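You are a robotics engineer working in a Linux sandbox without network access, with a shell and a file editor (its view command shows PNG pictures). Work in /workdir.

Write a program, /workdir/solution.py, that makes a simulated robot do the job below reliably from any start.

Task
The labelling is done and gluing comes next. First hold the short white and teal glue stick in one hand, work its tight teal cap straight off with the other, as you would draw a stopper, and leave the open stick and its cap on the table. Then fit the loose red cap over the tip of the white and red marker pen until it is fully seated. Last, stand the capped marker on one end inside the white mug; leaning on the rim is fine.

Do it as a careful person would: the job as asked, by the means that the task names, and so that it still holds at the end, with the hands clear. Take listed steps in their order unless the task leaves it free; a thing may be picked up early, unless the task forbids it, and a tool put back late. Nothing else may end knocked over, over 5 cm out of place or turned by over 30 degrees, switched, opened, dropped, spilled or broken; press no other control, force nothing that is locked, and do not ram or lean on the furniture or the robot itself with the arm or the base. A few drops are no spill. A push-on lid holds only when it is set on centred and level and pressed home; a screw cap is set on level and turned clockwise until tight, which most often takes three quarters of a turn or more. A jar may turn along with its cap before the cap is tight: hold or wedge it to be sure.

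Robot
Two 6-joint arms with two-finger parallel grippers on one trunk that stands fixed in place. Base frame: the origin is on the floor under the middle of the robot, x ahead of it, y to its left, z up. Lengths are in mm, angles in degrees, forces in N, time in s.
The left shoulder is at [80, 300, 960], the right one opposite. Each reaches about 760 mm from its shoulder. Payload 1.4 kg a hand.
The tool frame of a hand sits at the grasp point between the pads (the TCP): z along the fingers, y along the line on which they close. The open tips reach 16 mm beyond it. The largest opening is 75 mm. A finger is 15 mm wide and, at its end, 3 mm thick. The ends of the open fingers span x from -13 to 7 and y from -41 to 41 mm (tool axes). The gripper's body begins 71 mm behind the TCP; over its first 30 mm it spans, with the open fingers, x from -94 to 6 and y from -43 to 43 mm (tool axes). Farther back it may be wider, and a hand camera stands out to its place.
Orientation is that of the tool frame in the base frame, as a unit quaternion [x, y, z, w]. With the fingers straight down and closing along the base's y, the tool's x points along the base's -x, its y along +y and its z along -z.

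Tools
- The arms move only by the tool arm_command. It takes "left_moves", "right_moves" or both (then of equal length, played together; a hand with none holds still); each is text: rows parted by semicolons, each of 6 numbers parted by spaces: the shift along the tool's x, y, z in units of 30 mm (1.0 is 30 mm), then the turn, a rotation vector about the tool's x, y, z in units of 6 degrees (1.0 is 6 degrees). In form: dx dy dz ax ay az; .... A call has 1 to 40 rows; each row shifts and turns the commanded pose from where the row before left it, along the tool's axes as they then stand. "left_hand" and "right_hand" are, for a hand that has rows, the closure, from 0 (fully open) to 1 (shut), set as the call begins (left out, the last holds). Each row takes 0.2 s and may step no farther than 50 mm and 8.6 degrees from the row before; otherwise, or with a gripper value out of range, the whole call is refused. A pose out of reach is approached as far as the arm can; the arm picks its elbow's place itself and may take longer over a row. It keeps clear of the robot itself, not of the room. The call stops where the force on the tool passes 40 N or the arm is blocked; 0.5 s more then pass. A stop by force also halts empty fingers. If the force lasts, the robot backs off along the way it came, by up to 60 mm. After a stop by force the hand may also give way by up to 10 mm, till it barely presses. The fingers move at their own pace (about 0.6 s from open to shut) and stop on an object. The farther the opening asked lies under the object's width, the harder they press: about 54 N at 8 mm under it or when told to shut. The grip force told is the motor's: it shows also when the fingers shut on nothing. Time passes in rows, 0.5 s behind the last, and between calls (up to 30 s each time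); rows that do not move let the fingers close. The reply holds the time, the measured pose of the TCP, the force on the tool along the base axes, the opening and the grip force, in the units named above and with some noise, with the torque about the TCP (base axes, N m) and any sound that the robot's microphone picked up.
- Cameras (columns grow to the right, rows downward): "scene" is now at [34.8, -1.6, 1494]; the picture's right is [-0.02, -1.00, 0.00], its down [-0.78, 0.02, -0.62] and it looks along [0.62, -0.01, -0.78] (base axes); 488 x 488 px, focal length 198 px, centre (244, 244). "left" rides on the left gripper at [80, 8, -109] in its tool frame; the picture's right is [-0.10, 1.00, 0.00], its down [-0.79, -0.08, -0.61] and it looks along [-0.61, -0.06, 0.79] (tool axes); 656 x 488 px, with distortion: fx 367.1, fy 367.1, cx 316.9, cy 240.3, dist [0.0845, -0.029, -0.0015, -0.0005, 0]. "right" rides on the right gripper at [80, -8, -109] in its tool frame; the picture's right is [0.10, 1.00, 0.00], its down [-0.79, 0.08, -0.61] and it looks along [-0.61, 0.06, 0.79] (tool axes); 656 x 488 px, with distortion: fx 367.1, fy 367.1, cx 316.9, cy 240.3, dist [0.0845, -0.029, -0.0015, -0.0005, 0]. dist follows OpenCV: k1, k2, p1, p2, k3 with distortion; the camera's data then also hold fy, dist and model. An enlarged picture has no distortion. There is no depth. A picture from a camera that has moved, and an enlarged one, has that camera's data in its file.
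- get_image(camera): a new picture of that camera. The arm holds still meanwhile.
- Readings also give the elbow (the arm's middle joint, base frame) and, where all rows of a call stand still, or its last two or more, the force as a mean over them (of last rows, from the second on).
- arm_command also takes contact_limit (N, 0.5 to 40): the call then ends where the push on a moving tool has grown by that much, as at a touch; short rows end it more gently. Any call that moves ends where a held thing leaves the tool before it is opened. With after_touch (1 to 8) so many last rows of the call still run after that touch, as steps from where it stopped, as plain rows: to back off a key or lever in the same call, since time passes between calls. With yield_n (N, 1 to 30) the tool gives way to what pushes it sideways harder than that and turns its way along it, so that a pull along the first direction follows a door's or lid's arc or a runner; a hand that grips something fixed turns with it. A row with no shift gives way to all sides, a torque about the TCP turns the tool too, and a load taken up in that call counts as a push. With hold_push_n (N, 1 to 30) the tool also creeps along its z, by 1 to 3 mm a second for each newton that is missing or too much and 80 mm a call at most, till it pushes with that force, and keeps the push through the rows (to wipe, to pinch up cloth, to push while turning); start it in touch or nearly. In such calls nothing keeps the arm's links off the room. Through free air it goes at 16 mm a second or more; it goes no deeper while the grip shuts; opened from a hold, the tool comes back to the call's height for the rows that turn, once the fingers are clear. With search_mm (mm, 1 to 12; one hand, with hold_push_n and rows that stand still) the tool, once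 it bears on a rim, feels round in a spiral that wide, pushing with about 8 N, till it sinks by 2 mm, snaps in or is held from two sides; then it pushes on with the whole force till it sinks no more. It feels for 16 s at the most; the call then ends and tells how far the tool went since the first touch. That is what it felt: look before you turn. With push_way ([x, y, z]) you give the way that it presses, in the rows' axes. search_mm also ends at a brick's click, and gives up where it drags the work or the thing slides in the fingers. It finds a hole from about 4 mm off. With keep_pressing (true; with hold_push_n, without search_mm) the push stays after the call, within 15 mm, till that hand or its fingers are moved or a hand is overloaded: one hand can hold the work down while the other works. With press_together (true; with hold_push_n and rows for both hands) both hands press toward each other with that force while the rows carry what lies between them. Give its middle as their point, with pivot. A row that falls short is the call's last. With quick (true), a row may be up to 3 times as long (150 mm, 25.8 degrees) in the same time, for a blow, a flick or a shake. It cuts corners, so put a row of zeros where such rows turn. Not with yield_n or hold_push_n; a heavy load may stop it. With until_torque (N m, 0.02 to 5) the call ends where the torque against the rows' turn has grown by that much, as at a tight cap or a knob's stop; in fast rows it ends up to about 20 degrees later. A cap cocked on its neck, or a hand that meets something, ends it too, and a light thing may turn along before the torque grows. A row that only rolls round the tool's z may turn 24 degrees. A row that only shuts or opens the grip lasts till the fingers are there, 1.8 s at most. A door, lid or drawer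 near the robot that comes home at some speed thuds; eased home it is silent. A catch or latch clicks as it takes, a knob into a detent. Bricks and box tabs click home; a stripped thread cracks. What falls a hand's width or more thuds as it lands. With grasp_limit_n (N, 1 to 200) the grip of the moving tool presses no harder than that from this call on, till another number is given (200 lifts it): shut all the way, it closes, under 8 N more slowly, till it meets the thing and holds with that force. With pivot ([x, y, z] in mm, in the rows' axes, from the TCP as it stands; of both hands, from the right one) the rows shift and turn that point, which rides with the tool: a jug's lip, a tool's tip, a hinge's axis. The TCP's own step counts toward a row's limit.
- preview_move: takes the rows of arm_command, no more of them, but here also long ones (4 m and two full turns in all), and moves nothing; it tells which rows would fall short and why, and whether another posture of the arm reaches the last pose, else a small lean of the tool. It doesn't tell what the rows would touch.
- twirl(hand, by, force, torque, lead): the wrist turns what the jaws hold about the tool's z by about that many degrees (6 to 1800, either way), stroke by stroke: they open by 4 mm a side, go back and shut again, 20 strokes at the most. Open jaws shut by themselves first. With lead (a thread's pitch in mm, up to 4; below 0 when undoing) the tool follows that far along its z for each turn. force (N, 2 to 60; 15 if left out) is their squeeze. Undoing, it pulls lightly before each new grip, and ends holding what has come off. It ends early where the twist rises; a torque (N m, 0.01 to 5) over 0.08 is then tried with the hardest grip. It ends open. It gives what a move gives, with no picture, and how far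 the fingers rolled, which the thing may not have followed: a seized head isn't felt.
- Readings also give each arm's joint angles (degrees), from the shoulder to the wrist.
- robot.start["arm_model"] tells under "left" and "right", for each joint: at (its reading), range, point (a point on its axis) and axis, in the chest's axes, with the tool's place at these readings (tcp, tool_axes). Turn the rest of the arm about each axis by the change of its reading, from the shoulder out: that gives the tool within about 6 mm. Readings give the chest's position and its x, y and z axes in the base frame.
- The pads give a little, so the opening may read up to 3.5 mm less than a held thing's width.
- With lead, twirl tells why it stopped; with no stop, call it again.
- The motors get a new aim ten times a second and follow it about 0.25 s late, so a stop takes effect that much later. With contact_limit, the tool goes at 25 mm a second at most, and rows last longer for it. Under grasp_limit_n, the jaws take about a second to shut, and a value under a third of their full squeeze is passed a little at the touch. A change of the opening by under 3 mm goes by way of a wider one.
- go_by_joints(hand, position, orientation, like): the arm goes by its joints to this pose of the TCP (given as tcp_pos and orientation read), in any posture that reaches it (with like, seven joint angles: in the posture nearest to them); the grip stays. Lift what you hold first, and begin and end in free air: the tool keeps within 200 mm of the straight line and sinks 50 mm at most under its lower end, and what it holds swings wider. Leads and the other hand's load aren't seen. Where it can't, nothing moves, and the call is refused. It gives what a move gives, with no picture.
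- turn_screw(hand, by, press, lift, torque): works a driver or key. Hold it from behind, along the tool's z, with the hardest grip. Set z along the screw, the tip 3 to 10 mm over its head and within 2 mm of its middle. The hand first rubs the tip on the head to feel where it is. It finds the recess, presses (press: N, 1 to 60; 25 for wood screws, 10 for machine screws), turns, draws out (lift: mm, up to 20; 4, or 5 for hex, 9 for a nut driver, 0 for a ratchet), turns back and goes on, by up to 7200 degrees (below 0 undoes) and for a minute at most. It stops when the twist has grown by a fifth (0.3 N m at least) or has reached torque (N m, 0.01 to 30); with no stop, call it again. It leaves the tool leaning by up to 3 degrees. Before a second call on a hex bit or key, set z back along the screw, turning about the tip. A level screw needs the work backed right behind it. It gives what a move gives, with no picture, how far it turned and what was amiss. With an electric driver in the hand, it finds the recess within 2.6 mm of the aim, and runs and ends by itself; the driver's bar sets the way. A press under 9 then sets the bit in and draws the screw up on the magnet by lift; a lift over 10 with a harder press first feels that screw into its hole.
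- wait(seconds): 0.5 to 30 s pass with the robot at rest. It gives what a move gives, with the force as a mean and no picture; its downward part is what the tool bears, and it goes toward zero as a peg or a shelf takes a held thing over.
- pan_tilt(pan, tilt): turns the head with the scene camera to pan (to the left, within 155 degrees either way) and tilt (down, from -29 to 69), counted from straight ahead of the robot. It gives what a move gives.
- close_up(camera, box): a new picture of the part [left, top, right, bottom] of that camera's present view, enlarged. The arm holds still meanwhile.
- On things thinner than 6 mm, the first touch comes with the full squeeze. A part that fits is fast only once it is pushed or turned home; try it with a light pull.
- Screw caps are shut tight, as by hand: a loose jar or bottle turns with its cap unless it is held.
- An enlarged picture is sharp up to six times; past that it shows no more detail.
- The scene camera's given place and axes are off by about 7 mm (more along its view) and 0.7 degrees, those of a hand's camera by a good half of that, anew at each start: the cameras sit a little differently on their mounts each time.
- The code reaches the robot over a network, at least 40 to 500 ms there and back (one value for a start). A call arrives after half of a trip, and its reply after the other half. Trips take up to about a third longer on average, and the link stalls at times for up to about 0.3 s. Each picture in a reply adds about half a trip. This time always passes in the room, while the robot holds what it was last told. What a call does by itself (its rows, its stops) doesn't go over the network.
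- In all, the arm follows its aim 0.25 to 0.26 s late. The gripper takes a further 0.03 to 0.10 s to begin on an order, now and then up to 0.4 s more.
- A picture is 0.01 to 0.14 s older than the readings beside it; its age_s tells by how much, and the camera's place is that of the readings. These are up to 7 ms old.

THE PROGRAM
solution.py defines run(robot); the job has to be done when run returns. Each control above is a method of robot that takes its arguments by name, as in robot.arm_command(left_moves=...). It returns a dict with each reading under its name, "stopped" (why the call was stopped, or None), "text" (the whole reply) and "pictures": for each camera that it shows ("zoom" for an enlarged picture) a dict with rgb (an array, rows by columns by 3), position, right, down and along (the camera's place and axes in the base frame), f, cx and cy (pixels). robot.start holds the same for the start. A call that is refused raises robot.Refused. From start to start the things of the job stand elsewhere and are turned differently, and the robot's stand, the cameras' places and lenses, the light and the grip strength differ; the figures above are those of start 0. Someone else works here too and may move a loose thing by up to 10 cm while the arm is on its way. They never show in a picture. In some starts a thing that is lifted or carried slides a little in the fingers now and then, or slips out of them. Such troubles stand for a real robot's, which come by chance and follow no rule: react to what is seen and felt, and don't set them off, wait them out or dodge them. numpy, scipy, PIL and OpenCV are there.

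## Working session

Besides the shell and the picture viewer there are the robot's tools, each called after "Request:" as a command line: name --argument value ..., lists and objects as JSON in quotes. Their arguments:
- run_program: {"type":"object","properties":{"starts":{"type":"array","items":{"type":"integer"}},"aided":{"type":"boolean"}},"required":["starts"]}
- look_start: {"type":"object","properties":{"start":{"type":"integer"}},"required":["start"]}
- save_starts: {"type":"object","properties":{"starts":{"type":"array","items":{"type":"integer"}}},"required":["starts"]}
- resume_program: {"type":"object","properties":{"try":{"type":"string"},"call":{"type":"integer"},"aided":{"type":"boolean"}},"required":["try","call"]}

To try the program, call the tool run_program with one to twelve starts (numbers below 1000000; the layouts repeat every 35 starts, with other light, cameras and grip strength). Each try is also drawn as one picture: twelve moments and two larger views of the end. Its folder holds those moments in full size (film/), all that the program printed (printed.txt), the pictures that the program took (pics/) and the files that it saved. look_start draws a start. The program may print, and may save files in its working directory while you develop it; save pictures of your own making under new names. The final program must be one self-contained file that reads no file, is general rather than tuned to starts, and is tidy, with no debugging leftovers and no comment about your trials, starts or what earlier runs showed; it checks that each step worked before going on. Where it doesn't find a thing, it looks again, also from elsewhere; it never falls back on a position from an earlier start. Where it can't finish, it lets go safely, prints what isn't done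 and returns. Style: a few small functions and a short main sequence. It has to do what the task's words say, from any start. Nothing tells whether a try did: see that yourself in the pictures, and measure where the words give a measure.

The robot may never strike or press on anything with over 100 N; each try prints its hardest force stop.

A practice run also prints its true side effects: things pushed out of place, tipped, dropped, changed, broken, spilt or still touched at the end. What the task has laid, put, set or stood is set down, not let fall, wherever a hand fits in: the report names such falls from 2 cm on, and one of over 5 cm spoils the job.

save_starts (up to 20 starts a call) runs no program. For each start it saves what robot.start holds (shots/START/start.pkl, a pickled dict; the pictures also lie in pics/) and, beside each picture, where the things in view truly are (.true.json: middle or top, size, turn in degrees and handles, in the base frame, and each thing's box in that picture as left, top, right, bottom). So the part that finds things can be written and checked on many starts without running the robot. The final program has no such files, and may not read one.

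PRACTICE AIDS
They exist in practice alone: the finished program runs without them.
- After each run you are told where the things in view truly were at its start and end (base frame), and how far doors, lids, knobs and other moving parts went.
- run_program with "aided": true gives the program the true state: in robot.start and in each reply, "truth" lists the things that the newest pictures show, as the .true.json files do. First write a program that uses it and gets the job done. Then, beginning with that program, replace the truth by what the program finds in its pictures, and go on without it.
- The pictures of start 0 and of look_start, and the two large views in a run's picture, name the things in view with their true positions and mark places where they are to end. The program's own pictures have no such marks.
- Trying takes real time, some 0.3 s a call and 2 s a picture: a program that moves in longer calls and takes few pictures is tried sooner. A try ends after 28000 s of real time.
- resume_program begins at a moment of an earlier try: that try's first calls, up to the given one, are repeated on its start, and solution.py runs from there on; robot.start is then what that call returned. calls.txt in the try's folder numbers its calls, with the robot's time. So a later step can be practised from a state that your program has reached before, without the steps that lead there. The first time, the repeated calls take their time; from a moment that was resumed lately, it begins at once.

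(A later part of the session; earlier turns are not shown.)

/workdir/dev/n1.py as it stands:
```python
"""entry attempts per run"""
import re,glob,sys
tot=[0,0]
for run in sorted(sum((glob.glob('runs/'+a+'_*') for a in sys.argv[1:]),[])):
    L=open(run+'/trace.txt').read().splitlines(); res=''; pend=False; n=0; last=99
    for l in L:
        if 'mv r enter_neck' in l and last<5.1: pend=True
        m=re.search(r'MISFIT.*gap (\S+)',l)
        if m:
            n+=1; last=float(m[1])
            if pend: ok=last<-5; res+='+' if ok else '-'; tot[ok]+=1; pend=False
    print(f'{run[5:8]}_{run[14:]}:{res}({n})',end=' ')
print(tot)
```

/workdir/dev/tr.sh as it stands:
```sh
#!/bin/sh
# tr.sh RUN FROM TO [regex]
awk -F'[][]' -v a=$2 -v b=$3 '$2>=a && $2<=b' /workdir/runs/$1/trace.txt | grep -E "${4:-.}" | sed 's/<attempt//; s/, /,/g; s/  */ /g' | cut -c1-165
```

Request:
run_program --starts '[125,135,139,140,141,142,143,144,145,146]'

```text
start 125: the program ran to its end; ended at 362 s after 246 calls; force stops 0; side effects: none; picture: runs/040_start125/film.png
truly, at the start (base frame, mm): glue stick middle [380.0, -141.0, 760.0], turned 0.0 degrees; marker pen middle [381.0, 3.0, 758.0], turned 0.0 degrees; mug middle [709.0, -11.0, 797.0], turned 75.0 degrees; glue stick cap middle [380.0, -174.0, 760.0], turned 0.0 degrees; rechargeable cell middle [529.0, 310.0, 760.0], turned -90.0 degrees; rechargeable cell middle [563.0, 310.0, 760.0], turned 90.0 degrees; obstacle block middle [560.0, -202.0, 795.0], turned 0.0 degrees; cell tray middle [580.0, 310.0, 755.0], turned -90.0 degrees; scale tare button middle [519.0, 460.0, 769.0], slid to -0.0 (shut 0.0, open 2.0); rechargeable cell middle [597.0, 310.0, 760.0], turned -90.0 degrees; rechargeable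 cell middle [631.0, 310.0, 760.0], turned 90.0 degrees; marker pen cap middle [460.0, -10.0, 771.0], turned -90.0 degrees; scale middle [605.0, 515.0, 759.0], turned -90.0 degrees; left robot wheel middle [521.0, -594.0, 779.0], turned to -0.0 degrees (shut 0.0, open 360.0); blue usb stick middle [699.0, -186.0, 754.0], turned -174.0 degrees; test button middle [751.0, 281.0, 768.0], slid to -0.0 (shut 0.0, open 2.0)
truly, at the end (base frame, mm): glue stick middle [546.0, 5.0, 760.0], turned 0.0 degrees; marker pen middle [686.0, -19.0, 827.0], turned -127.0 degrees; mug middle [708.0, -12.0, 797.0], turned 73.0 degrees; rechargeable cell middle [529.0, 310.0, 760.0], turned -90.0 degrees; rechargeable cell middle [563.0, 310.0, 760.0], turned 90.0 degrees; cell tray middle [580.0, 310.0, 755.0], turned -90.0 degrees; rechargeable cell middle [597.0, 310.0, 760.0], turned -90.0 degrees; obstacle block middle [560.0, -202.0, 795.0], turned 0.0 degrees; rechargeable cell middle [631.0, 310.0, 760.0], turned 90.0 degrees; scale middle [605.0, 515.0, 759.0], turned -90.0 degrees; left robot wheel middle [521.0, -594.0, 779.0], turned to -0.0 degrees (shut 0.0, open 360.0); glue stick cap middle [362.0, -157.0, 760.0], turned 0.0 degrees; wheeled robot middle [540.0, -647.0, 814.0], turned -140.0 degrees; blue usb stick middle [699.0, -186.0, 754.0], turned -174.0 degrees; cell tester middle [768.0, 295.0, 764.0], turned -84.0 degrees; cross screwdriver middle [815.0, 425.0, 765.0], turned -10.0 degrees
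truly, parts that move: scale tare button slides from 0 (shut) to 2 (open) mm: -0 at the start, -0 to -0 on the way, -0 at the end; left robot wheel turns from 0 (shut) to 360 (open) degrees: -0 at the start, -0 to -0 on the way, -0 at the end; test button slides from 0 (shut) to 2 (open) mm: -0 at the start, -0 to -0 on the way, -0 at the end; robot power switch slides from 0 (shut) to 7 (open) mm: 7 at the start, 7 to 7 on the way, 7 at the end; cell tester bay spring contact slides from 0 (shut) to 4 (open) mm: -0 at the start, -0 to -0 on the way, -0 at the end; right charger bay spring contact slides from 0 (shut) to 4 (open) mm: -0 at the start, -0 to -0 on the way, -0 at the end; left charger bay spring contact slides from 0 (shut) to 4 (open) mm: -0 at the start, -0 to -0 on the way, -0 at the end
[246] Done.

start 135: the program ran to its end; ended at 325 s after 264 calls; force stops 0; side effects: none; picture: runs/040_start135/film.png
truly, at the start (base frame, mm): glue stick middle [480.0, -141.0, 760.0], turned 0.0 degrees; marker pen middle [481.0, 3.0, 758.0], turned 0.0 degrees; mug middle [746.0, 49.0, 797.0], turned 38.0 degrees; glue stick cap middle [480.0, -174.0, 760.0], turned 0.0 degrees; rechargeable cell middle [629.0, 310.0, 760.0], turned -90.0 degrees; rechargeable cell middle [663.0, 310.0, 760.0], turned 90.0 degrees; obstacle block middle [660.0, -202.0, 795.0], turned 0.0 degrees; cell tray middle [680.0, 310.0, 755.0], turned -90.0 degrees; rechargeable cell middle [697.0, 310.0, 760.0], turned -90.0 degrees; marker pen cap middle [560.0, -10.0, 771.0], turned -90.0 degrees; rechargeable cell middle [731.0, 310.0, 760.0], turned 90.0 degrees; left robot wheel middle [621.0, -594.0, 779.0], turned to -0.0 degrees (shut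 0.0, open 360.0); scale middle [705.0, 515.0, 759.0], turned -90.0 degrees; wheeled robot middle [640.0, -647.0, 814.0], turned -140.0 degrees; blue usb stick middle [799.0, -186.0, 754.0], turned -174.0 degrees
truly, at the end (base frame, mm): glue stick middle [425.0, 58.0, 760.0], turned 176.0 degrees; marker pen middle [725.0, 39.0, 823.0], turned -123.0 degrees; mug middle [752.0, 46.0, 797.0], turned 37.0 degrees; rechargeable cell middle [629.0, 310.0, 760.0], turned -90.0 degrees; rechargeable cell middle [663.0, 310.0, 760.0], turned 90.0 degrees; cell tray middle [680.0, 310.0, 755.0], turned -90.0 degrees; left robot wheel middle [621.0, -594.0, 779.0], turned to -0.0 degrees (shut 0.0, open 360.0); rechargeable cell middle [697.0, 310.0, 760.0], turned -90.0 degrees; glue stick cap middle [483.0, -123.0, 760.0], turned -2.0 degrees; obstacle block middle [660.0, -202.0, 795.0], turned 0.0 degrees; scale middle [705.0, 515.0, 759.0], turned -90.0 degrees; rechargeable cell middle [731.0, 310.0, 760.0], turned 90.0 degrees; wheeled robot middle [640.0, -647.0, 814.0], turned -140.0 degrees
truly, parts that move: left robot wheel turns from 0 (shut) to 360 (open) degrees: -0 at the start, -0 to -0 on the way, -0 at the end; scale tare button slides from 0 (shut) to 2 (open) mm: -0 at the start, -0 to -0 on the way, -0 at the end; test button slides from 0 (shut) to 2 (open) mm: -0 at the start, -0 to -0 on the way, -0 at the end; cell tester bay spring contact slides from 0 (shut) to 4 (open) mm: -0 at the start, -0 to -0 on the way, -0 at the end
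[264] Done.

start 139: the program ran to its end; ended at 327 s after 248 calls; force stops 0; side effects: none; picture: runs/040_start139/film.png
truly, at the start (base frame, mm): glue stick middle [430.0, -91.0, 760.0], turned 0.0 degrees; marker pen middle [431.0, 53.0, 758.0], turned 0.0 degrees; mug middle [747.0, 60.0, 797.0], turned 84.0 degrees; glue stick cap middle [430.0, -124.0, 760.0], turned 0.0 degrees; rechargeable cell middle [579.0, 360.0, 760.0], turned -90.0 degrees; rechargeable cell middle [613.0, 360.0, 760.0], turned 90.0 degrees; obstacle block middle [610.0, -152.0, 795.0], turned 0.0 degrees; cell tray middle [630.0, 360.0, 755.0], turned -90.0 degrees; rechargeable cell middle [647.0, 360.0, 760.0], turned -90.0 degrees; scale tare button middle [569.0, 510.0, 769.0], slid to -0.0 (shut 0.0, open 2.0); marker pen cap middle [510.0, 40.0, 771.0], turned -90.0 degrees; rechargeable cell middle [681.0, 360.0, 760.0], turned 90.0 degrees; left robot wheel middle [571.0, -544.0, 779.0], turned to -0.0 degrees (shut 0.0, open 360.0); wheeled robot middle [590.0, -597.0, 814.0], turned -140.0 degrees; scale middle [655.0, 565.0, 759.0], turned -90.0 degrees; blue usb stick middle [749.0, -136.0, 754.0], turned -174.0 degrees
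truly, at the end (base frame, mm): glue stick middle [366.0, 67.0, 760.0], turned 1.0 degrees; marker pen middle [744.0, 49.0, 823.0], turned -150.0 degrees; mug middle [754.0, 58.0, 797.0], turned 84.0 degrees; rechargeable cell middle [579.0, 360.0, 760.0], turned -90.0 degrees; rechargeable cell middle [613.0, 360.0, 760.0], turned 90.0 degrees; left robot wheel middle [571.0, -544.0, 779.0], turned to -0.0 degrees (shut 0.0, open 360.0); cell tray middle [630.0, 360.0, 755.0], turned -90.0 degrees; rechargeable cell middle [647.0, 360.0, 760.0], turned -90.0 degrees; wheeled robot middle [590.0, -597.0, 814.0], turned -140.0 degrees; rechargeable cell middle [681.0, 360.0, 760.0], turned 90.0 degrees; glue stick cap middle [428.0, -123.0, 760.0], turned -2.0 degrees; obstacle block middle [610.0, -152.0, 795.0], turned 0.0 degrees; scale middle [655.0, 565.0, 759.0], turned -90.0 degrees; cell tester middle [818.0, 345.0, 764.0], turned -84.0 degrees; cross screwdriver middle [865.0, 475.0, 765.0], turned -10.0 degrees
truly, parts that move: scale tare button slides from 0 (shut) to 2 (open) mm: -0 at the start, -0 to -0 on the way, -0 at the end; left robot wheel turns from 0 (shut) to 360 (open) degrees: -0 at the start, -0 to -0 on the way, -0 at the end; cell tester bay spring contact slides from 0 (shut) to 4 (open) mm: -0 at the start, -0 to -0 on the way, -0 at the end; test button slides from 0 (shut) to 2 (open) mm: -0 at the start, -0 to -0 on the way, -0 at the end; right charger bay spring contact slides from 0 (shut) to 4 (open) mm: -0 at the start, -0 to -0 on the way, -0 at the end; left charger bay spring contact slides from 0 (shut) to 4 (open) mm: -0 at the start, -0 to -0 on the way, -0 at the end
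[248] Done.

start 140: the program ran to its end; ended at 482 s after 329 calls; force stops 1, the hardest at 40 N; side effects: none; picture: runs/040_start140/film.png
truly, at the start (base frame, mm): glue stick middle [430.0, -141.0, 760.0], turned 0.0 degrees; marker pen middle [431.0, 3.0, 758.0], turned 0.0 degrees; mug middle [667.0, -6.0, 797.0], turned -126.0 degrees; glue stick cap middle [430.0, -174.0, 760.0], turned 0.0 degrees; rechargeable cell middle [579.0, 310.0, 760.0], turned -90.0 degrees; obstacle block middle [610.0, -202.0, 795.0], turned 0.0 degrees; rechargeable cell middle [613.0, 310.0, 760.0], turned 90.0 degrees; scale tare button middle [569.0, 460.0, 769.0], slid to -0.0 (shut 0.0, open 2.0); cell tray middle [630.0, 310.0, 755.0], turned -90.0 degrees; rechargeable cell middle [647.0, 310.0, 760.0], turned -90.0 degrees; rechargeable cell middle [681.0, 310.0, 760.0], turned 90.0 degrees; wire offcut middle [671.0, 400.0, 751.0], turned -70.0 degrees; marker pen cap middle [510.0, -10.0, 771.0], turned -90.0 degrees; scale middle [655.0, 515.0, 759.0], turned -90.0 degrees; left robot wheel middle [571.0, -594.0, 779.0], turned to -0.0 degrees (shut 0.0, open 360.0); wire offcut middle [731.0, 406.0, 751.0], turned -20.0 degrees
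truly, at the end (base frame, mm): glue stick middle [386.0, 78.0, 761.0], turned -178.0 degrees; marker pen middle [661.0, 15.0, 826.0], turned -108.0 degrees; mug middle [667.0, -5.0, 797.0], turned -125.0 degrees; rechargeable cell middle [579.0, 310.0, 760.0], turned -90.0 degrees; rechargeable cell middle [613.0, 310.0, 760.0], turned 90.0 degrees; cell tray middle [630.0, 310.0, 755.0], turned -90.0 degrees; obstacle block middle [610.0, -202.0, 795.0], turned 0.0 degrees; glue stick cap middle [443.0, -139.0, 760.0], turned 1.0 degrees; scale middle [655.0, 515.0, 759.0], turned -90.0 degrees; rechargeable cell middle [681.0, 310.0, 760.0], turned 90.0 degrees; wheeled robot middle [590.0, -647.0, 814.0], turned -140.0 degrees; blue usb stick middle [749.0, -186.0, 754.0], turned -174.0 degrees; cell tester middle [818.0, 295.0, 764.0], turned -84.0 degrees; cross screwdriver middle [865.0, 425.0, 765.0], turned -10.0 degrees
truly, parts that move: scale tare button slides from 0 (shut) to 2 (open) mm: -0 at the start, -0 to -0 on the way, -0 at the end; left robot wheel turns from 0 (shut) to 360 (open) degrees: -0 at the start, -0 to -0 on the way, -0 at the end; robot power switch slides from 0 (shut) to 7 (open) mm: 7 at the start, 7 to 7 on the way, 7 at the end; cell tester bay spring contact slides from 0 (shut) to 4 (open) mm: -0 at the start, -0 to -0 on the way, -0 at the end; test button slides from 0 (shut) to 2 (open) mm: -0 at the start, -0 to -0 on the way, -0 at the end; right charger bay spring contact slides from 0 (shut) to 4 (open) mm: -0 at the start, -0 to -0 on the way, -0 at the end; left charger bay spring contact slides from 0 (shut) to 4 (open) mm: -0 at the start, -0 to -0 on the way, -0 at the end
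[26] Trouble: a move ended early: stopped in row 2 (right hand): the force on the tool passed its limit at 40 N (the readings are from after the stop); the commanded pose is now the measured one
[329] Done.

start 141: the program ran to its end; ended at 396 s after 252 calls; force stops 0; side effects: none; picture: runs/040_start141/film.png
truly, at the start (base frame, mm): glue stick middle [380.0, -141.0, 760.0], turned 0.0 degrees; marker pen middle [381.0, 3.0, 758.0], turned 0.0 degrees; mug middle [669.0, 55.0, 797.0], turned 133.0 degrees; rechargeable cell middle [529.0, 310.0, 760.0], turned -90.0 degrees; rechargeable cell middle [563.0, 310.0, 760.0], turned 90.0 degrees; left robot wheel middle [520.0, -594.0, 779.0], turned to -0.0 degrees (shut 0.0, open 360.0); cell tray middle [580.0, 310.0, 755.0], turned -90.0 degrees; rechargeable cell middle [597.0, 310.0, 760.0], turned -90.0 degrees; wheeled robot middle [540.0, -647.0, 814.0], turned -140.0 degrees; glue stick cap middle [380.0, -174.0, 760.0], turned 0.0 degrees; rechargeable cell middle [631.0, 310.0, 760.0], turned 90.0 degrees; marker pen cap middle [460.0, -10.0, 771.0], turned -90.0 degrees; wire offcut middle [621.0, 400.0, 751.0], turned -70.0 degrees
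truly, at the end (base frame, mm): glue stick middle [322.0, 80.0, 761.0], turned 1.0 degrees; marker pen middle [667.0, 48.0, 825.0], turned -130.0 degrees; mug middle [669.0, 56.0, 797.0], turned 134.0 degrees; rechargeable cell middle [529.0, 310.0, 760.0], turned -90.0 degrees; rechargeable cell middle [563.0, 310.0, 760.0], turned 90.0 degrees; cell tray middle [580.0, 310.0, 755.0], turned -90.0 degrees; obstacle block middle [560.0, -202.0, 795.0], turned 0.0 degrees; rechargeable cell middle [597.0, 310.0, 760.0], turned -90.0 degrees; scale middle [605.0, 515.0, 759.0], turned -90.0 degrees; rechargeable cell middle [631.0, 310.0, 760.0], turned 90.0 degrees; glue stick cap middle [375.0, -135.0, 761.0], turned 4.0 degrees; wheeled robot middle [540.0, -647.0, 814.0], turned -140.0 degrees; blue usb stick middle [698.0, -186.0, 754.0], turned -174.0 degrees; cell tester middle [769.0, 295.0, 764.0], turned -84.0 degrees; cross screwdriver middle [815.0, 425.0, 765.0], turned -10.0 degrees; red usb stick middle [758.0, -181.0, 754.0], turned -174.0 degrees
truly, parts that move: left robot wheel turns from 0 (shut) to 360 (open) degrees: -0 at the start, -0 to -0 on the way, -0 at the end; scale tare button slides from 0 (shut) to 2 (open) mm: -0 at the start, -0 to -0 on the way, -0 at the end; test button slides from 0 (shut) to 2 (open) mm: -0 at the start, -0 to -0 on the way, -0 at the end; cell tester bay spring contact slides from 0 (shut) to 4 (open) mm: -0 at the start, -0 to -0 on the way, -0 at the end
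[252] Done.

start 142: the program ran to its end; ended at 345 s after 244 calls; force stops 0; side effects: none; picture: runs/040_start142/film.png
truly, at the start (base frame, mm): glue stick middle [430.0, -41.0, 760.0], turned 0.0 degrees; marker pen middle [431.0, 103.0, 758.0], turned 0.0 degrees; mug middle [705.0, 103.0, 797.0], turned 21.0 degrees; rechargeable cell middle [579.0, 410.0, 760.0], turned -90.0 degrees; glue stick cap middle [430.0, -74.0, 760.0], turned 0.0 degrees; marker pen cap middle [510.0, 90.0, 771.0], turned -90.0 degrees; rechargeable cell middle [613.0, 410.0, 760.0], turned 90.0 degrees; left robot wheel middle [571.0, -494.0, 779.0], turned to -0.0 degrees (shut 0.0, open 360.0); cell tray middle [630.0, 410.0, 755.0], turned -90.0 degrees; rechargeable cell middle [647.0, 410.0, 760.0], turned -90.0 degrees; obstacle block middle [610.0, -102.0, 795.0], turned 0.0 degrees; wheeled robot middle [590.0, -547.0, 814.0], turned -140.0 degrees; rechargeable cell middle [681.0, 410.0, 760.0], turned 90.0 degrees; scale tare button middle [569.0, 560.0, 769.0], slid to -0.0 (shut 0.0, open 2.0); scale middle [655.0, 615.0, 759.0], turned -90.0 degrees; blue usb stick middle [749.0, -86.0, 754.0], turned -174.0 degrees
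truly, at the end (base frame, mm): glue stick middle [365.0, 84.0, 761.0], turned 2.0 degrees; marker pen middle [704.0, 95.0, 830.0], turned -74.0 degrees; mug middle [704.0, 104.0, 797.0], turned 21.0 degrees; rechargeable cell middle [579.0, 410.0, 760.0], turned -90.0 degrees; left robot wheel middle [571.0, -494.0, 779.0], turned to -0.0 degrees (shut 0.0, open 360.0); rechargeable cell middle [613.0, 410.0, 760.0], turned 90.0 degrees; wheeled robot middle [590.0, -547.0, 814.0], turned -140.0 degrees; cell tray middle [630.0, 410.0, 755.0], turned -90.0 degrees; rechargeable cell middle [647.0, 410.0, 760.0], turned -90.0 degrees; rechargeable cell middle [681.0, 410.0, 760.0], turned 90.0 degrees; obstacle block middle [610.0, -102.0, 795.0], turned 0.0 degrees; scale middle [655.0, 615.0, 759.0], turned -90.0 degrees; glue stick cap middle [450.0, -60.0, 760.0], turned -1.0 degrees; cell tester middle [818.0, 395.0, 764.0], turned -84.0 degrees; marker pen cap middle [704.0, 95.0, 778.0], turned 166.0 degrees
truly, parts that move: left robot wheel turns from 0 (shut) to 360 (open) degrees: -0 at the start, -0 to -0 on the way, -0 at the end; scale tare button slides from 0 (shut) to 2 (open) mm: -0 at the start, -0 to -0 on the way, -0 at the end; test button slides from 0 (shut) to 2 (open) mm: -0 at the start, -0 to -0 on the way, -0 at the end; right charger bay spring contact slides from 0 (shut) to 4 (open) mm: -0 at the start, -0 to -0 on the way, -0 at the end; left charger bay spring contact slides from 0 (shut) to 4 (open) mm: -0 at the start, -0 to -0 on the way, -0 at the end
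[244] Done.

start 143: the program ran to its end; ended at 460 s after 299 calls; force stops 0; side effects: none; picture: runs/040_start143/film.png
truly, at the start (base frame, mm): glue stick middle [480.0, -91.0, 760.0], turned 0.0 degrees; marker pen middle [481.0, 53.0, 758.0], turned 0.0 degrees; mug middle [741.0, 123.0, 797.0], turned -150.0 degrees; glue stick cap middle [480.0, -124.0, 760.0], turned 0.0 degrees; rechargeable cell middle [629.0, 360.0, 760.0], turned -90.0 degrees; rechargeable cell middle [663.0, 360.0, 760.0], turned 90.0 degrees; obstacle block middle [660.0, -152.0, 795.0], turned 0.0 degrees; cell tray middle [680.0, 360.0, 755.0], turned -90.0 degrees; marker pen cap middle [560.0, 40.0, 771.0], turned -90.0 degrees; rechargeable cell middle [697.0, 360.0, 760.0], turned -90.0 degrees; left robot wheel middle [621.0, -544.0, 779.0], turned to -0.0 degrees (shut 0.0, open 360.0); rechargeable cell middle [731.0, 360.0, 760.0], turned 90.0 degrees; wheeled robot middle [640.0, -597.0, 814.0], turned -140.0 degrees; scale middle [705.0, 565.0, 759.0], turned -90.0 degrees
truly, at the end (base frame, mm): glue stick middle [404.0, 56.0, 761.0], turned 1.0 degrees; marker pen middle [739.0, 136.0, 826.0], turned -89.0 degrees; mug middle [741.0, 123.0, 797.0], turned -150.0 degrees; rechargeable cell middle [629.0, 360.0, 760.0], turned -90.0 degrees; left robot wheel middle [621.0, -544.0, 779.0], turned to -0.0 degrees (shut 0.0, open 360.0); rechargeable cell middle [663.0, 360.0, 760.0], turned 90.0 degrees; cell tray middle [680.0, 360.0, 755.0], turned -90.0 degrees; rechargeable cell middle [697.0, 360.0, 760.0], turned -90.0 degrees; wheeled robot middle [640.0, -597.0, 814.0], turned -140.0 degrees; glue stick cap middle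 [483.0, -98.0, 760.0], turned 1.0 degrees; rechargeable cell middle [731.0, 360.0, 760.0], turned 90.0 degrees; obstacle block middle [660.0, -152.0, 795.0], turned 0.0 degrees; scale middle [705.0, 565.0, 759.0], turned -90.0 degrees; marker pen cap middle [761.0, 129.0, 779.0], turned 161.0 degrees; test button middle [851.0, 331.0, 768.0], slid to -0.0 (shut 0.0, open 2.0)
truly, parts that move: left robot wheel turns from 0 (shut) to 360 (open) degrees: -0 at the start, -0 to -0 on the way, -0 at the end; scale tare button slides from 0 (shut) to 2 (open) mm: -0 at the start, -0 to -0 on the way, -0 at the end; test button slides from 0 (shut) to 2 (open) mm: -0 at the start, -0 to -0 on the way, -0 at the end; cell tester bay spring contact slides from 0 (shut) to 4 (open) mm: -0 at the start, -0 to -0 on the way, -0 at the end; right charger bay spring contact slides from 0 (shut) to 4 (open) mm: -0 at the start, -0 to -0 on the way, -0 at the end
[299] Done.

start 144: the program ran to its end; ended at 392 s after 263 calls; force stops 0; side effects: none; picture: runs/040_start144/film.png
truly, at the start (base frame, mm): glue stick middle [480.0, -141.0, 760.0], turned 0.0 degrees; marker pen middle [481.0, 3.0, 758.0], turned 0.0 degrees; mug middle [720.0, 53.0, 797.0], turned -176.0 degrees; glue stick cap middle [480.0, -174.0, 760.0], turned 0.0 degrees; rechargeable cell middle [629.0, 310.0, 760.0], turned -90.0 degrees; rechargeable cell middle [663.0, 310.0, 760.0], turned 90.0 degrees; obstacle block middle [660.0, -202.0, 795.0], turned 0.0 degrees; cell tray middle [680.0, 310.0, 755.0], turned -90.0 degrees; rechargeable cell middle [697.0, 310.0, 760.0], turned -90.0 degrees; marker pen cap middle [560.0, -10.0, 771.0], turned -90.0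 degrees; rechargeable cell middle [731.0, 310.0, 760.0], turned 90.0 degrees; left robot wheel middle [621.0, -594.0, 779.0], turned to -0.0 degrees (shut 0.0, open 360.0); scale middle [705.0, 515.0, 759.0], turned -90.0 degrees; wheeled robot middle [640.0, -647.0, 814.0], turned -140.0 degrees; blue usb stick middle [799.0, -186.0, 754.0], turned -174.0 degrees
truly, at the end (base frame, mm): glue stick middle [405.0, 63.0, 760.0], turned 0.0 degrees; marker pen middle [726.0, 59.0, 823.0], turned -50.0 degrees; mug middle [719.0, 52.0, 797.0], turned -179.0 degrees; rechargeable cell middle [629.0, 310.0, 760.0], turned -90.0 degrees; rechargeable cell middle [663.0, 310.0, 760.0], turned 90.0 degrees; glue stick cap middle [473.0, -146.0, 761.0], turned -5.0 degrees; cell tray middle [680.0, 310.0, 755.0], turned -90.0 degrees; rechargeable cell middle [697.0, 310.0, 760.0], turned -90.0 degrees; obstacle block middle [660.0, -202.0, 795.0], turned 0.0 degrees; scale middle [705.0, 515.0, 759.0], turned -90.0 degrees; rechargeable cell middle [731.0, 310.0, 760.0], turned 90.0 degrees; wheeled robot middle [640.0, -647.0, 814.0], turned -140.0 degrees; blue usb stick middle [799.0, -186.0, 754.0], turned -174.0 degrees
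truly, parts that move: left robot wheel turns from 0 (shut) to 360 (open) degrees: -0 at the start, -0 to -0 on the way, -0 at the end; scale tare button slides from 0 (shut) to 2 (open) mm: -0 at the start, -0 to -0 on the way, -0 at the end; test button slides from 0 (shut) to 2 (open) mm: -0 at the start, -0 to -0 on the way, -0 at the end; cell tester bay spring contact slides from 0 (shut) to 4 (open) mm: -0 at the start, -0 to -0 on the way, -0 at the end
[263] Done.

start 145: the program ran to its end; ended at 359 s after 269 calls; force stops 0; side effects: none; picture: runs/040_start145/film.png
truly, at the start (base frame, mm): glue stick middle [430.0, -91.0, 760.0], turned 0.0 degrees; marker pen middle [431.0, 53.0, 758.0], turned 0.0 degrees; mug middle [639.0, 130.0, 797.0], turned -22.0 degrees; glue stick cap middle [430.0, -124.0, 760.0], turned 0.0 degrees; rechargeable cell middle [579.0, 360.0, 760.0], turned -90.0 degrees; rechargeable cell middle [613.0, 360.0, 760.0], turned 90.0 degrees; cell tray middle [630.0, 360.0, 755.0], turned -90.0 degrees; obstacle block middle [610.0, -152.0, 795.0], turned 0.0 degrees; rechargeable cell middle [647.0, 360.0, 760.0], turned -90.0 degrees; scale tare button middle [569.0, 510.0, 769.0], slid to -0.0 (shut 0.0, open 2.0); marker pen cap middle [510.0, 40.0, 771.0], turned -90.0 degrees; rechargeable cell middle [681.0, 360.0, 760.0], turned 90.0 degrees; left robot wheel middle [571.0, -544.0, 779.0], turned to -0.0 degrees (shut 0.0, open 360.0); wheeled robot middle [590.0, -597.0, 814.0], turned -140.0 degrees; scale middle [655.0, 565.0, 759.0], turned -90.0 degrees; blue usb stick middle [749.0, -136.0, 754.0], turned -174.0 degrees
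truly, at the end (base frame, mm): glue stick middle [343.0, 77.0, 761.0], turned -3.0 degrees; marker pen middle [646.0, 137.0, 830.0], turned -95.0 degrees; mug middle [639.0, 130.0, 797.0], turned -22.0 degrees; rechargeable cell middle [579.0, 360.0, 760.0], turned -90.0 degrees; left robot wheel middle [571.0, -544.0, 779.0], turned to -0.0 degrees (shut 0.0, open 360.0); cell tray middle [630.0, 360.0, 755.0], turned -90.0 degrees; rechargeable cell middle [647.0, 360.0, 760.0], turned -90.0 degrees; wheeled robot middle [590.0, -597.0, 814.0], turned -140.0 degrees; rechargeable cell middle [681.0, 360.0, 760.0], turned 90.0 degrees; obstacle block middle [610.0, -152.0, 795.0], turned 0.0 degrees; scale middle [655.0, 565.0, 759.0], turned -90.0 degrees; glue stick cap middle [424.0, -96.0, 760.0], turned 1.0 degrees; marker pen cap middle [646.0, 137.0, 778.0], turned 159.0 degrees; test button middle [801.0, 331.0, 768.0], slid to -0.0 (shut 0.0, open 2.0); cell tester middle [818.0, 345.0, 764.0], turned -84.0 degrees; blue usb stick middle [749.0, -136.0, 754.0], turned -174.0 degrees
truly, parts that move: scale tare button slides from 0 (shut) to 2 (open) mm: -0 at the start, -0 to -0 on the way, -0 at the end; left robot wheel turns from 0 (shut) to 360 (open) degrees: -0 at the start, -0 to -0 on the way, -0 at the end; test button slides from 0 (shut) to 2 (open) mm: -0 at the start, -0 to -0 on the way, -0 at the end; cell tester bay spring contact slides from 0 (shut) to 4 (open) mm: -0 at the start, -0 to -0 on the way, -0 at the end; right charger bay spring contact slides from 0 (shut) to 4 (open) mm: -0 at the start, -0 to -0 on the way, -0 at the end
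[269] Done.

start 146: the program ran to its end; ended at 341 s after 276 calls; force stops 0; side effects: none; picture: runs/040_start146/film.png
truly, at the start (base frame, mm): glue stick middle [480.0, -91.0, 760.0], turned 0.0 degrees; marker pen middle [481.0, 53.0, 758.0], turned 0.0 degrees; mug middle [782.0, 126.0, 797.0], turned 77.0 degrees; glue stick cap middle [480.0, -124.0, 760.0], turned 0.0 degrees; obstacle block middle [660.0, -152.0, 795.0], turned 0.0 degrees; left robot wheel middle [621.0, -544.0, 779.0], turned to -0.0 degrees (shut 0.0, open 360.0); wheeled robot middle [640.0, -597.0, 814.0], turned -140.0 degrees; marker pen cap middle [560.0, 40.0, 771.0], turned -90.0 degrees
truly, at the end (base frame, mm): glue stick middle [423.0, 46.0, 760.0], turned 1.0 degrees; marker pen middle [774.0, 116.0, 824.0], turned -93.0 degrees; mug middle [789.0, 126.0, 797.0], turned 79.0 degrees; rechargeable cell middle [629.0, 360.0, 760.0], turned -90.0 degrees; rechargeable cell middle [663.0, 360.0, 760.0], turned 90.0 degrees; left robot wheel middle [621.0, -544.0, 779.0], turned to -0.0 degrees (shut 0.0, open 360.0); cell tray middle [680.0, 360.0, 755.0], turned -90.0 degrees; rechargeable cell middle [697.0, 360.0, 760.0], turned -90.0 degrees; wheeled robot middle [640.0, -597.0, 814.0], turned -140.0 degrees; rechargeable cell middle [731.0, 360.0, 760.0], turned 90.0 degrees; obstacle block middle [660.0, -152.0, 795.0], turned 0.0 degrees; glue stick cap middle [484.0, -76.0, 760.0], turned -1.0 degrees; scale middle [705.0, 565.0, 759.0], turned -90.0 degrees
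truly, parts that move: left robot wheel turns from 0 (shut) to 360 (open) degrees: -0 at the start, -0 to -0 on the way, -0 at the end; scale tare button slides from 0 (shut) to 2 (open) mm: -0 at the start, -0 to -0 on the way, -0 at the end; test button slides from 0 (shut) to 2 (open) mm: -0 at the start, -0 to -0 on the way, -0 at the end; cell tester bay spring contact slides from 0 (shut) to 4 (open) mm: -0 at the start, -0 to -0 on the way, -0 at the end; right charger bay spring contact slides from 0 (shut) to 4 (open) mm: -0 at the start, -0 to -0 on the way, -0 at the end; left charger bay spring contact slides from 0 (shut) to 4 (open) mm: -0 at the start, -0 to -0 on the way, -0 at the end
[174] Trouble: the cap and the marker's tip do not come into line
[185] Trouble: the cap and the marker's tip do not come into line
[276] Done.
```

```bash
cd /workdir && export PYTHONPATH=$PYTHONPATH:dev && dev/tr.sh 040_start140 15 60 'mv r|fit|LOAD' | sed 's/<[a-z_]*<[a-z_]* / /' | cut -c1-125 | sed -n '1,12p;19,32p'; dev/tr.sh 040_start146 165 225 'MISFIT|MEET' | cut -c1-100; python dev/j1.py 040_start146 174 185 196 > /dev/null; sed -i 's/mv r enter_neck/mv r wobble/' dev/n1.py; python dev/n1.py 040
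```

```text
[15] fit glue stick share 0.95 OK end [ 434.93 -191.15 756.21] axis [0.03,0.997,-0.071]
[16] mv r travel at [433.1,-180.7,895.2] lead [2.2,1.0,-0.2] [-0.3,0.4,-0.0] F [-5.3,0.3,0.8] gap 45.0 marg 25
[17] mv r travel at [436.9,-180.3,841.2] lead [-1.6,0.6,-4.3] [-0.3,0.8,0.0] F [0.1,-0.1,1.4] gap 45.0 marg 25
[19] fit glue stick share 0.95 OK end [ 429.85 -189.02 757.36] axis [0.016,1.0,-0.019]
[20] mv r nudge at [430.7,-178.1,798.4] lead [-2.2,0.8,-3.9] [0.6,0.3,0.2] F [-0.1,1.4,1.0] gap 45.0 marg 26
[22] fit glue stick share 0.96 OK end [ 430. -189.69 755.78] axis [0.017,1.0,-0.003]
[23] mv r nudge at [431.1,-179.1,770.5] lead [-3.1,1.2,-4.2] [0.5,0.6,0.3] F [-0.4,0.7,1.9] gap 45.0 marg 27
[25] fit glue stick share 0.92 OK end [ 429.75 -188.91 753.81] axis [0.017,1.0,0.02]
[26] mv r nudge at [428.0,-178.2,763.6] lead [-1.1,1.5,-7.2] [0.5,0.2,0.1] F [0.4,0.0,0.4] gap 45.0 marg 27
[28] mv r recover<works at [428.0,-178.5,763.5] lead [-0.1,0.3,0.0] [0.0,0.0,0.0] F [0.7,0.1,0.0] gap 45.0 marg 27
[33] mv r travel at [423.7,-177.6,888.3] lead [4.2,-0.6,6.7] [-0.0,-0.8,0.0] F [0.4,-0.5,-3.1] gap 45.0 marg 27
[34] mv r travel at [437.8,-388.3,920.7] lead [2.2,-1.7,-0.7] [0.6,-0.3,0.3] F [-2.5,2.5,-0.7] gap 45.0 marg 33
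[42] mv r nudge at [429.1,-177.6,795.5] lead [-1.6,0.1,0.8] [0.9,0.0,0.0] F [1.4,0.5,-0.8] gap 45.0 marg 27
[43] mv r nudge at [429.1,-178.4,796.7] lead [-0.4,0.6,2.7] [0.6,-0.3,0.2] F [0.7,1.3,-0.5] gap 45.0 marg 27
[45] fit glue stick share 0.95 OK end [ 430.13 -189.78 756.58] axis [0.015,1.0,-0.008]
[46] mv r nudge at [431.0,-178.1,776.2] lead [-1.1,-0.0,-2.5] [0.9,0.1,0.1] F [-1.8,0.9,1.4] gap 45.0 marg 27
[47] mv r nudge at [429.4,-178.8,769.6] lead [-0.2,0.1,-1.1] [0.7,0.0,0.0] F [-2.4,0.5,2.5] gap 45.0 marg 27
[48] mv r nudge at [429.4,-178.7,769.8] lead [0.7,0.0,0.1] [0.5,-0.1,-0.0] F [-1.9,0.3,1.6] gap 45.0 marg 27
[50] fit glue stick share 0.94 OK end [ 429.95 -188.7 754.01] axis [0.017,1.0,0.016]
[51] mv r nudge at [431.3,-177.5,763.3] lead [-0.5,-0.3,-2.5] [0.5,0.1,-0.0] F [-1.5,1.1,1.3] gap 45.0 marg 27
[52] mv r nudge at [431.4,-177.5,763.0] lead [-1.8,-0.6,-4.8] [0.4,0.5,0.0] F [-1.1,-0.2,3.0] gap 45.0 marg 27
[56] fit glue stick share 0.86 OK end [ 431.98 -188.2 754.23] axis [0.024,1.0,0.013]
[56] LOAD right glue stick [-13.79 -0.21 1.9 ] [0.86 0.01 0.51] gap 20.0 held mid [ 433.04 -144.22 754.82]
[57] mv r take at [425.4,-177.2,810.7] lead [4.2,-0.9,7.5] [0.2,-0.9,-0.1] F [0.0,-0.6,-2.1] gap 20.0 marg 27
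[59] fit glue stick share 0.84 OK end [ 425. -188.28 804.54] axis [0.022,1.0,-0.011]
[59] LOAD right glue stick [-12.73 -0.2 -0.4 ] [0.85 0. 0.53] gap 20.0 held mid [ 425.95 -144.29 804.03]
[165] MEETING_POSES [array([ 431.91,-219.17, 860.02]),array([445.87,-96.39,865.07])]
[174] MISFIT off [ 8.01 -1.45 -5.33] spin [ 0.27 -0.05 0.19] gap -18.6
[176] MEETING_POSES [array([ 371.91,-179.17, 860.02]),array([385.69,-56.22,863.3 ])]
[185] MISFIT off [ 8.48 -1.53 -1.57] spin [-1.75 0.32 0.29] gap -18.6
[187] MEETING_POSES [array([ 451.91,-219.17, 860.02]),array([465.44,-96.13,861.67])]
[196] MISFIT off [ 8.54 -1.56 -4.45] spin [-0.46 0.08 -0.34] gap 52.9
[207] MISFIT off [-0.92 0.17 0.14] spin [ 1.05 -0.19 0.97] gap 29.9
[217] MISFIT off [ 0.05 -0.01 -0.24] spin [-0.48 0.09 -0.36] gap 0.4
[221] MISFIT off [0. 0. 0.] spin [ 0. -0. 0.] gap -18.6
040_125:+(5) 040_135:+(6) 040_139:+(5) 040_140:+(5) 040_141:+(5) 040_142:+(5) 040_143:-+(9) 040_144:+(6) 040_145:+(7) 040_146:+(7) [1, 10]
```

```bash
cd /workdir && wc -l src/*.py && cat src/e_job.py
```

```text
  159 src/a_geo.py
  230 src/b_vis.py
  143 src/c_hand.py
  250 src/d_bench.py
  263 src/e_job.py
 1045 total
# ---------------------------------------------------------------- working with both hands

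def meeting_poses(bench, axis, facing, left_pose):
    """Where the hands work face to face, with room to adjust and nothing of the work's colour behind it in the view.

    The right hand holds its rod along `axis` with the fingers toward `facing`; left_pose(rod) places the left one."""
    left, right = bench.hands
    shape, window = right.load.shape, np.mgrid[-35:60 + 10 * bench.retries:5, -70:120:5, 0:1].T[0]
    options = []
    for x, y in product(range(350, 520, 20), range(-230, -140, 20)):
        rod = Rod(shape, np.array([x, y, WORK_HEIGHT]), axis)
        poses = {right: right.placing(rod, facing), left: left_pose(rod)}
        nearby = [(hand.side, poses[hand].moved(WORK_LINE * hand.side * back, spin * 8))
                  for hand, back, spin in product(poses, (-20, 55), (X, -X, Z, -Z))]
        ease = min(min(reach_margin(side, pose), (bench.clearance(pose) - 40) / 3, 8) for side, pose in nearby)
        behind = sample(bench.overview.masks[shape.colour], bench.overview.project(rod.end + window)).mean()
        options.append((ease - 400 * behind - abs(x - 470) / 100, poses))
    return max(options, key=lambda option: option[0])[1]


def strain(lined_up, way, sound, steps):
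    """Press the hands together (or pull them apart) ever harder, keeping them in line.

    Tells whether the parts gave way, with the sound or by a long way."""
    start = {hand: hand.pose.p for hand in lined_up}
    for _ in range(steps):
        given = sum(hand.side * way @ (start[hand] - hand.pose.p) for hand in lined_up)
        if given > 45 or any(sound in hand.heard for hand in lined_up):
            return True
        drift = across(sum(hand.pose.p - pose.p for hand, pose in lined_up.items()) / 2, way)
        if not move({hand: hand.aim.moved(-3 * hand.side * way - drift, 1.3 * turn_between(hand.pose.R, pose.R))
                     for hand, pose in lined_up.items()}, 3):
            break
    return False


def open_glue(bench):
    left, right = bench.hands
    fetch(bench, GLUE)

    def body(glue):
        return glue.reversed()._replace(shape=OPEN_GLUE)

    def on_body(glue):
        return end_grasp(body(glue), LEFT_FACING)

    poses = meeting_poses(bench, turn(X * 8) @ WORK_LINE, RIGHT_FACING, on_body)
    travel({right: poses[right], left: poses[left].moved(WORK_LINE * 120 - LEFT_FACING * 75)})
    right.check_load()
    grasp = on_body(right.held)
    left.go(grasp.moved(-LEFT_FACING * 75), 20)
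    close_in(left, right.held, grasp, -LEFT_FACING, 75)
    left.heard = right.heard = ""
    if not strain({hand: hand.pose for hand in bench.hands}, -right.held.axis, "pop", 33):
        raise Trouble("the glue cap did not come off")
    left.load, right.load = body(left.load), right.load._replace(shape=GLUE_CAP)


def put_away_glue(bench):
    """Set both parts of the glue stick down; one that has slipped out of the fingers is picked up for that."""
    empty_hands(bench)
    for shape in (OPEN_GLUE, GLUE_CAP):
        if shape not in bench.laid:
            shift_elsewhere(bench, bench.find(shape))


def misfit(bench):
    """How the marker's neck lies to the cap's mouth, from two cameras: offset, turn and gap."""
    views = bench.right.look(), bench.zoom(bench.right.held.at(60), 120)
    cap = bench.right.held
    sides, offsets, kinks, gaps = zip(*(joint(view, cap) for view in views))
    offset, kink = (np.linalg.solve([*sides, cap.axis], [*values, 0]) for values in (offsets, kinks))
    return offset, np.degrees(np.cross(cap.axis, kink)), gaps[1]


def wobble(bench, gap):
    """Push the cap lightly against the marker's neck while both hands sway about the joint, so that the two centre."""
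    left, right = bench.hands
    axis, neck, mouth = right.held.axis, left.held.at(NECK), right.held.at(right.load.length + gap)
    ramps = (0, gap + 9, gap + 12, gap + 17, gap + 22), (0, 0, 6, 6, 0), (0, 0, 1, 6, 0)
    paths = {left: [], right: []}
    for row in range(1, 40):
        push, tilt, aside = (np.interp(row, (0, 3, 9, 27, 39), ramp) for ramp in ramps)
        around = turn(axis * 36 * row)
        paths[left].append(left.aim.moved(0, -around @ Z * tilt, neck - left.pose.p))
        paths[right].append(right.aim.moved(axis * push - around @ X * aside, around @ Z * tilt, mouth - right.pose.p))
    play(paths)


def enter_neck(bench):
    """Guide the cap over the nib and on to the marker's neck."""
    (left, right), near = bench.hands, False
    for _ in range(20):
        offset, spin, gap = misfit(bench)
        if left.held.axis @ right.held.axis > -0.85 or gap < -12 and not near:
            raise Trouble("the cap and the marker's tip do not come into line")
        if gap < NIB and norm(offset) > 7:  # The nib has passed beside the mouth.
            right.go(right.aim.moved(right.held.axis * (gap - NIB - 12)), 5)
            continue
        if gap < -12:
            return
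        near = gap < NIB
        if not near and norm(spin) > 8:
            spin /= 2
            left.go(left.aim.moved(0, -spin, left.held.at(NECK) - left.pose.p))
        axis, mouth = turn(spin) @ right.held.axis, right.held.at(right.load.length + max(gap, 0))
        if not near and max(norm(offset), norm(spin)) > 3:
            right.steer(mouth, offset + axis * (gap - NIB - 6), spin)
        elif gap > 5 or gap > -5 and (norm(offset) > 2.5 or norm(spin) > 4):
            right.steer(mouth, offset + axis * (gap - 2), spin)
        else:
            wobble(bench, gap)
    raise Trouble("the cap does not go over the marker's neck")


def cap_marker(bench):
    left, right = bench.hands
    fetch(bench, RED_CAP)
    fetch(bench, MARKER)
    if not right.load:
        fetch(bench, RED_CAP)

    def facing_cap(cap, gap=0):
        return left.placing(Rod(MARKER, cap.at(cap.length + gap + NECK), -cap.axis), LEFT_FACING)

    poses = meeting_poses(bench, WORK_LINE, -Z, facing_cap)
    travel({hand: pose.moved(WORK_LINE * hand.side * 55) for hand, pose in poses.items()})
    for hand in bench.hands:
        hand.check_load()
    left.go(facing_cap(right.held, 55), 10)
    press_cap_on(bench)


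def press_cap_on(bench):
    left, right = bench.hands
    left.heard = right.heard = ""
    enter_neck(bench)
    left.read(bench.robot.wait(seconds=0.5))
    lined_up = {hand: hand.pose for hand in bench.hands}
    strain(lined_up, right.held.axis, "snap", 20)
    move({hand: Pose(hand.pose.p, pose.R) for hand, pose in lined_up.items()}, 5)
    if "snap" not in right.heard or misfit(bench)[2] > -15:
        raise Trouble("the red cap did not snap home")
    left.load = left.load._replace(shape=CAPPED_MARKER)
    right.release()
    right.go(right.aim.moved(-right.pose.R[:, 2] * 70), 12)


# ---------------------------------------------------------------- the mug

def over_mug(hand, rim, margin):
    """The most upright pose that holds the marker, cap down, over the mug and from which it can be lowered in."""
    options = []
    for lean, yaw in product(range(0, 30, 3), (0, -15, 15)):
        facing = turn(Z * yaw) @ hand.outward(rim)
        axis = unit(facing * np.tan(np.radians(lean)) - Z)
        pose = hand.placing(Rod(CAPPED_MARKER, rim + Z * 40 - axis * hand.load.length, axis), facing)
        inside = pose.moved(across(axis, Z) * MUG_DEPTH / 2 - Z * (MUG_DEPTH + 40))
        options.append((min(reach_margin(hand.side, pose), reach_margin(hand.side, inside), margin), pose))
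    return max(options, key=lambda option: option[0])[1]


def aim_at_mug(bench, hand, rim):
    """Hold the marker over the mug. Returns the rim as seen then, and how far the tip is from where the arm puts it."""
    error = 0 * Z
    for _ in range(2):
        pose = over_mug(hand, rim - error, 5 + 2 * bench.retries)
        hand.go(hand.aim.moved(Z * max(pose.p[2] - hand.aim.p[2], 0)))
        hand.go(pose)
        hand.check_load()
        view = bench.zoom(rim + Z * 50, 140)
        rim, marker = mug_rim(view, rim, 15), spot(view, hand.held, within=60, least=0.5 - 0.05 * bench.retries)
        if rim is None or not marker:
            raise Trouble("the marker does not show over the mug")
        error = marker.tip - hand.held.tip
    return rim, error


def lower_into_mug(bench, hand, rim, error):
    """Lead the marker's tip through the middle of the rim and down on to the mug's floor."""
    for step in count():
        tip = hand.held.tip + error
        depth = rim[2] - tip[2]
        if depth > MUG_DEPTH - 32:
            break
        if step > 25 or hand.pose.p[2] - hand.aim.p[2] > 32:
            raise Trouble("the marker does not go down into the mug")
        miss = across(rim + hand.held.axis * max(depth, 0) * 0.8 - tip, Z)
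        hand.go(hand.aim.moved(0.8 * miss - Z * 12 * (depth > 0 or norm(miss) < 6)), 6)
    hand.lower(12)
    seen = mug_rim(bench.zoom(rim, 200), rim, 110)
    if seen is not None and norm(seen - rim) > 30:
        raise Trouble("the mug is not where it was")


def stand_in_mug(bench):
    hand = bench.left
    fetch(bench, CAPPED_MARKER)
    rim = bench.find_mug()
    hand.check_load()
    lower_into_mug(bench, hand, *aim_at_mug(bench, hand, rim))
    hand.release()
    hand.go(hand.aim.moved(-hand.pose.R[:, 2] * 100), 10)
    rim = bench.find_mug()
    view = bench.zoom(rim + Z * 50, 140)
    ends = [view.at_height(patch, TABLE + 135) - rim for patch in view.patches("red")]
    if not any(norm(end[:, :2], axis=1).max() < 85 for end in ends):
        raise Trouble("the marker does not show in the mug")


# ---------------------------------------------------------------- the job

STEPS = (("get the hands ready", Bench.prepare),
         ("open the glue stick", open_glue),
         ("leave the glue stick and its cap on the table", put_away_glue),
         ("cap the marker", cap_marker),
         ("stand the marker in the mug", stand_in_mug))


def recover(bench):
    """After trouble: end any strain, open the hands that hold nothing of their own, and draw them apart."""
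    left, right = bench.hands
    reply = bench.robot.wait(seconds=1)
    for hand in bench.hands:
        hand.read(reply)
    move({hand: hand.pose for hand in bench.hands}, 5)
    for hand in bench.hands:
        if not hand.load or abs(hand.gap - 2 * hand.load.radius) > 4:
            hand.release()
    if left.load and right.load and left.load.shape is right.load.shape:
        left.release()
    if norm(left.pose.p - right.pose.p) < 180:
        left.heard = right.heard = ""
        strain({hand: hand.pose for hand in bench.hands}, -WORK_LINE, "pop", 33)
        move({hand: hand.pose.moved(WORK_LINE * hand.side * 20) for hand in bench.hands}, 5)


def works(bench, step):
    try:
        step(bench)
    except (Trouble, bench.robot.Refused) as trouble:
        print("Trouble:", trouble)
        return False
    return True


def attempt(bench, step, tries=6):
    for retries in range(tries):
        bench.retries = retries
        if works(bench, step):
            return True
        works(bench, recover)
    return False


def run(robot):
    bench = Bench(robot)
    for index, (_, step) in enumerate(STEPS):
        if not attempt(bench, step):
            attempt(bench, empty_hands)
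            print("Not done:", "; ".join(words for words, _ in STEPS[index:]))
            return
    print("Done.")
```

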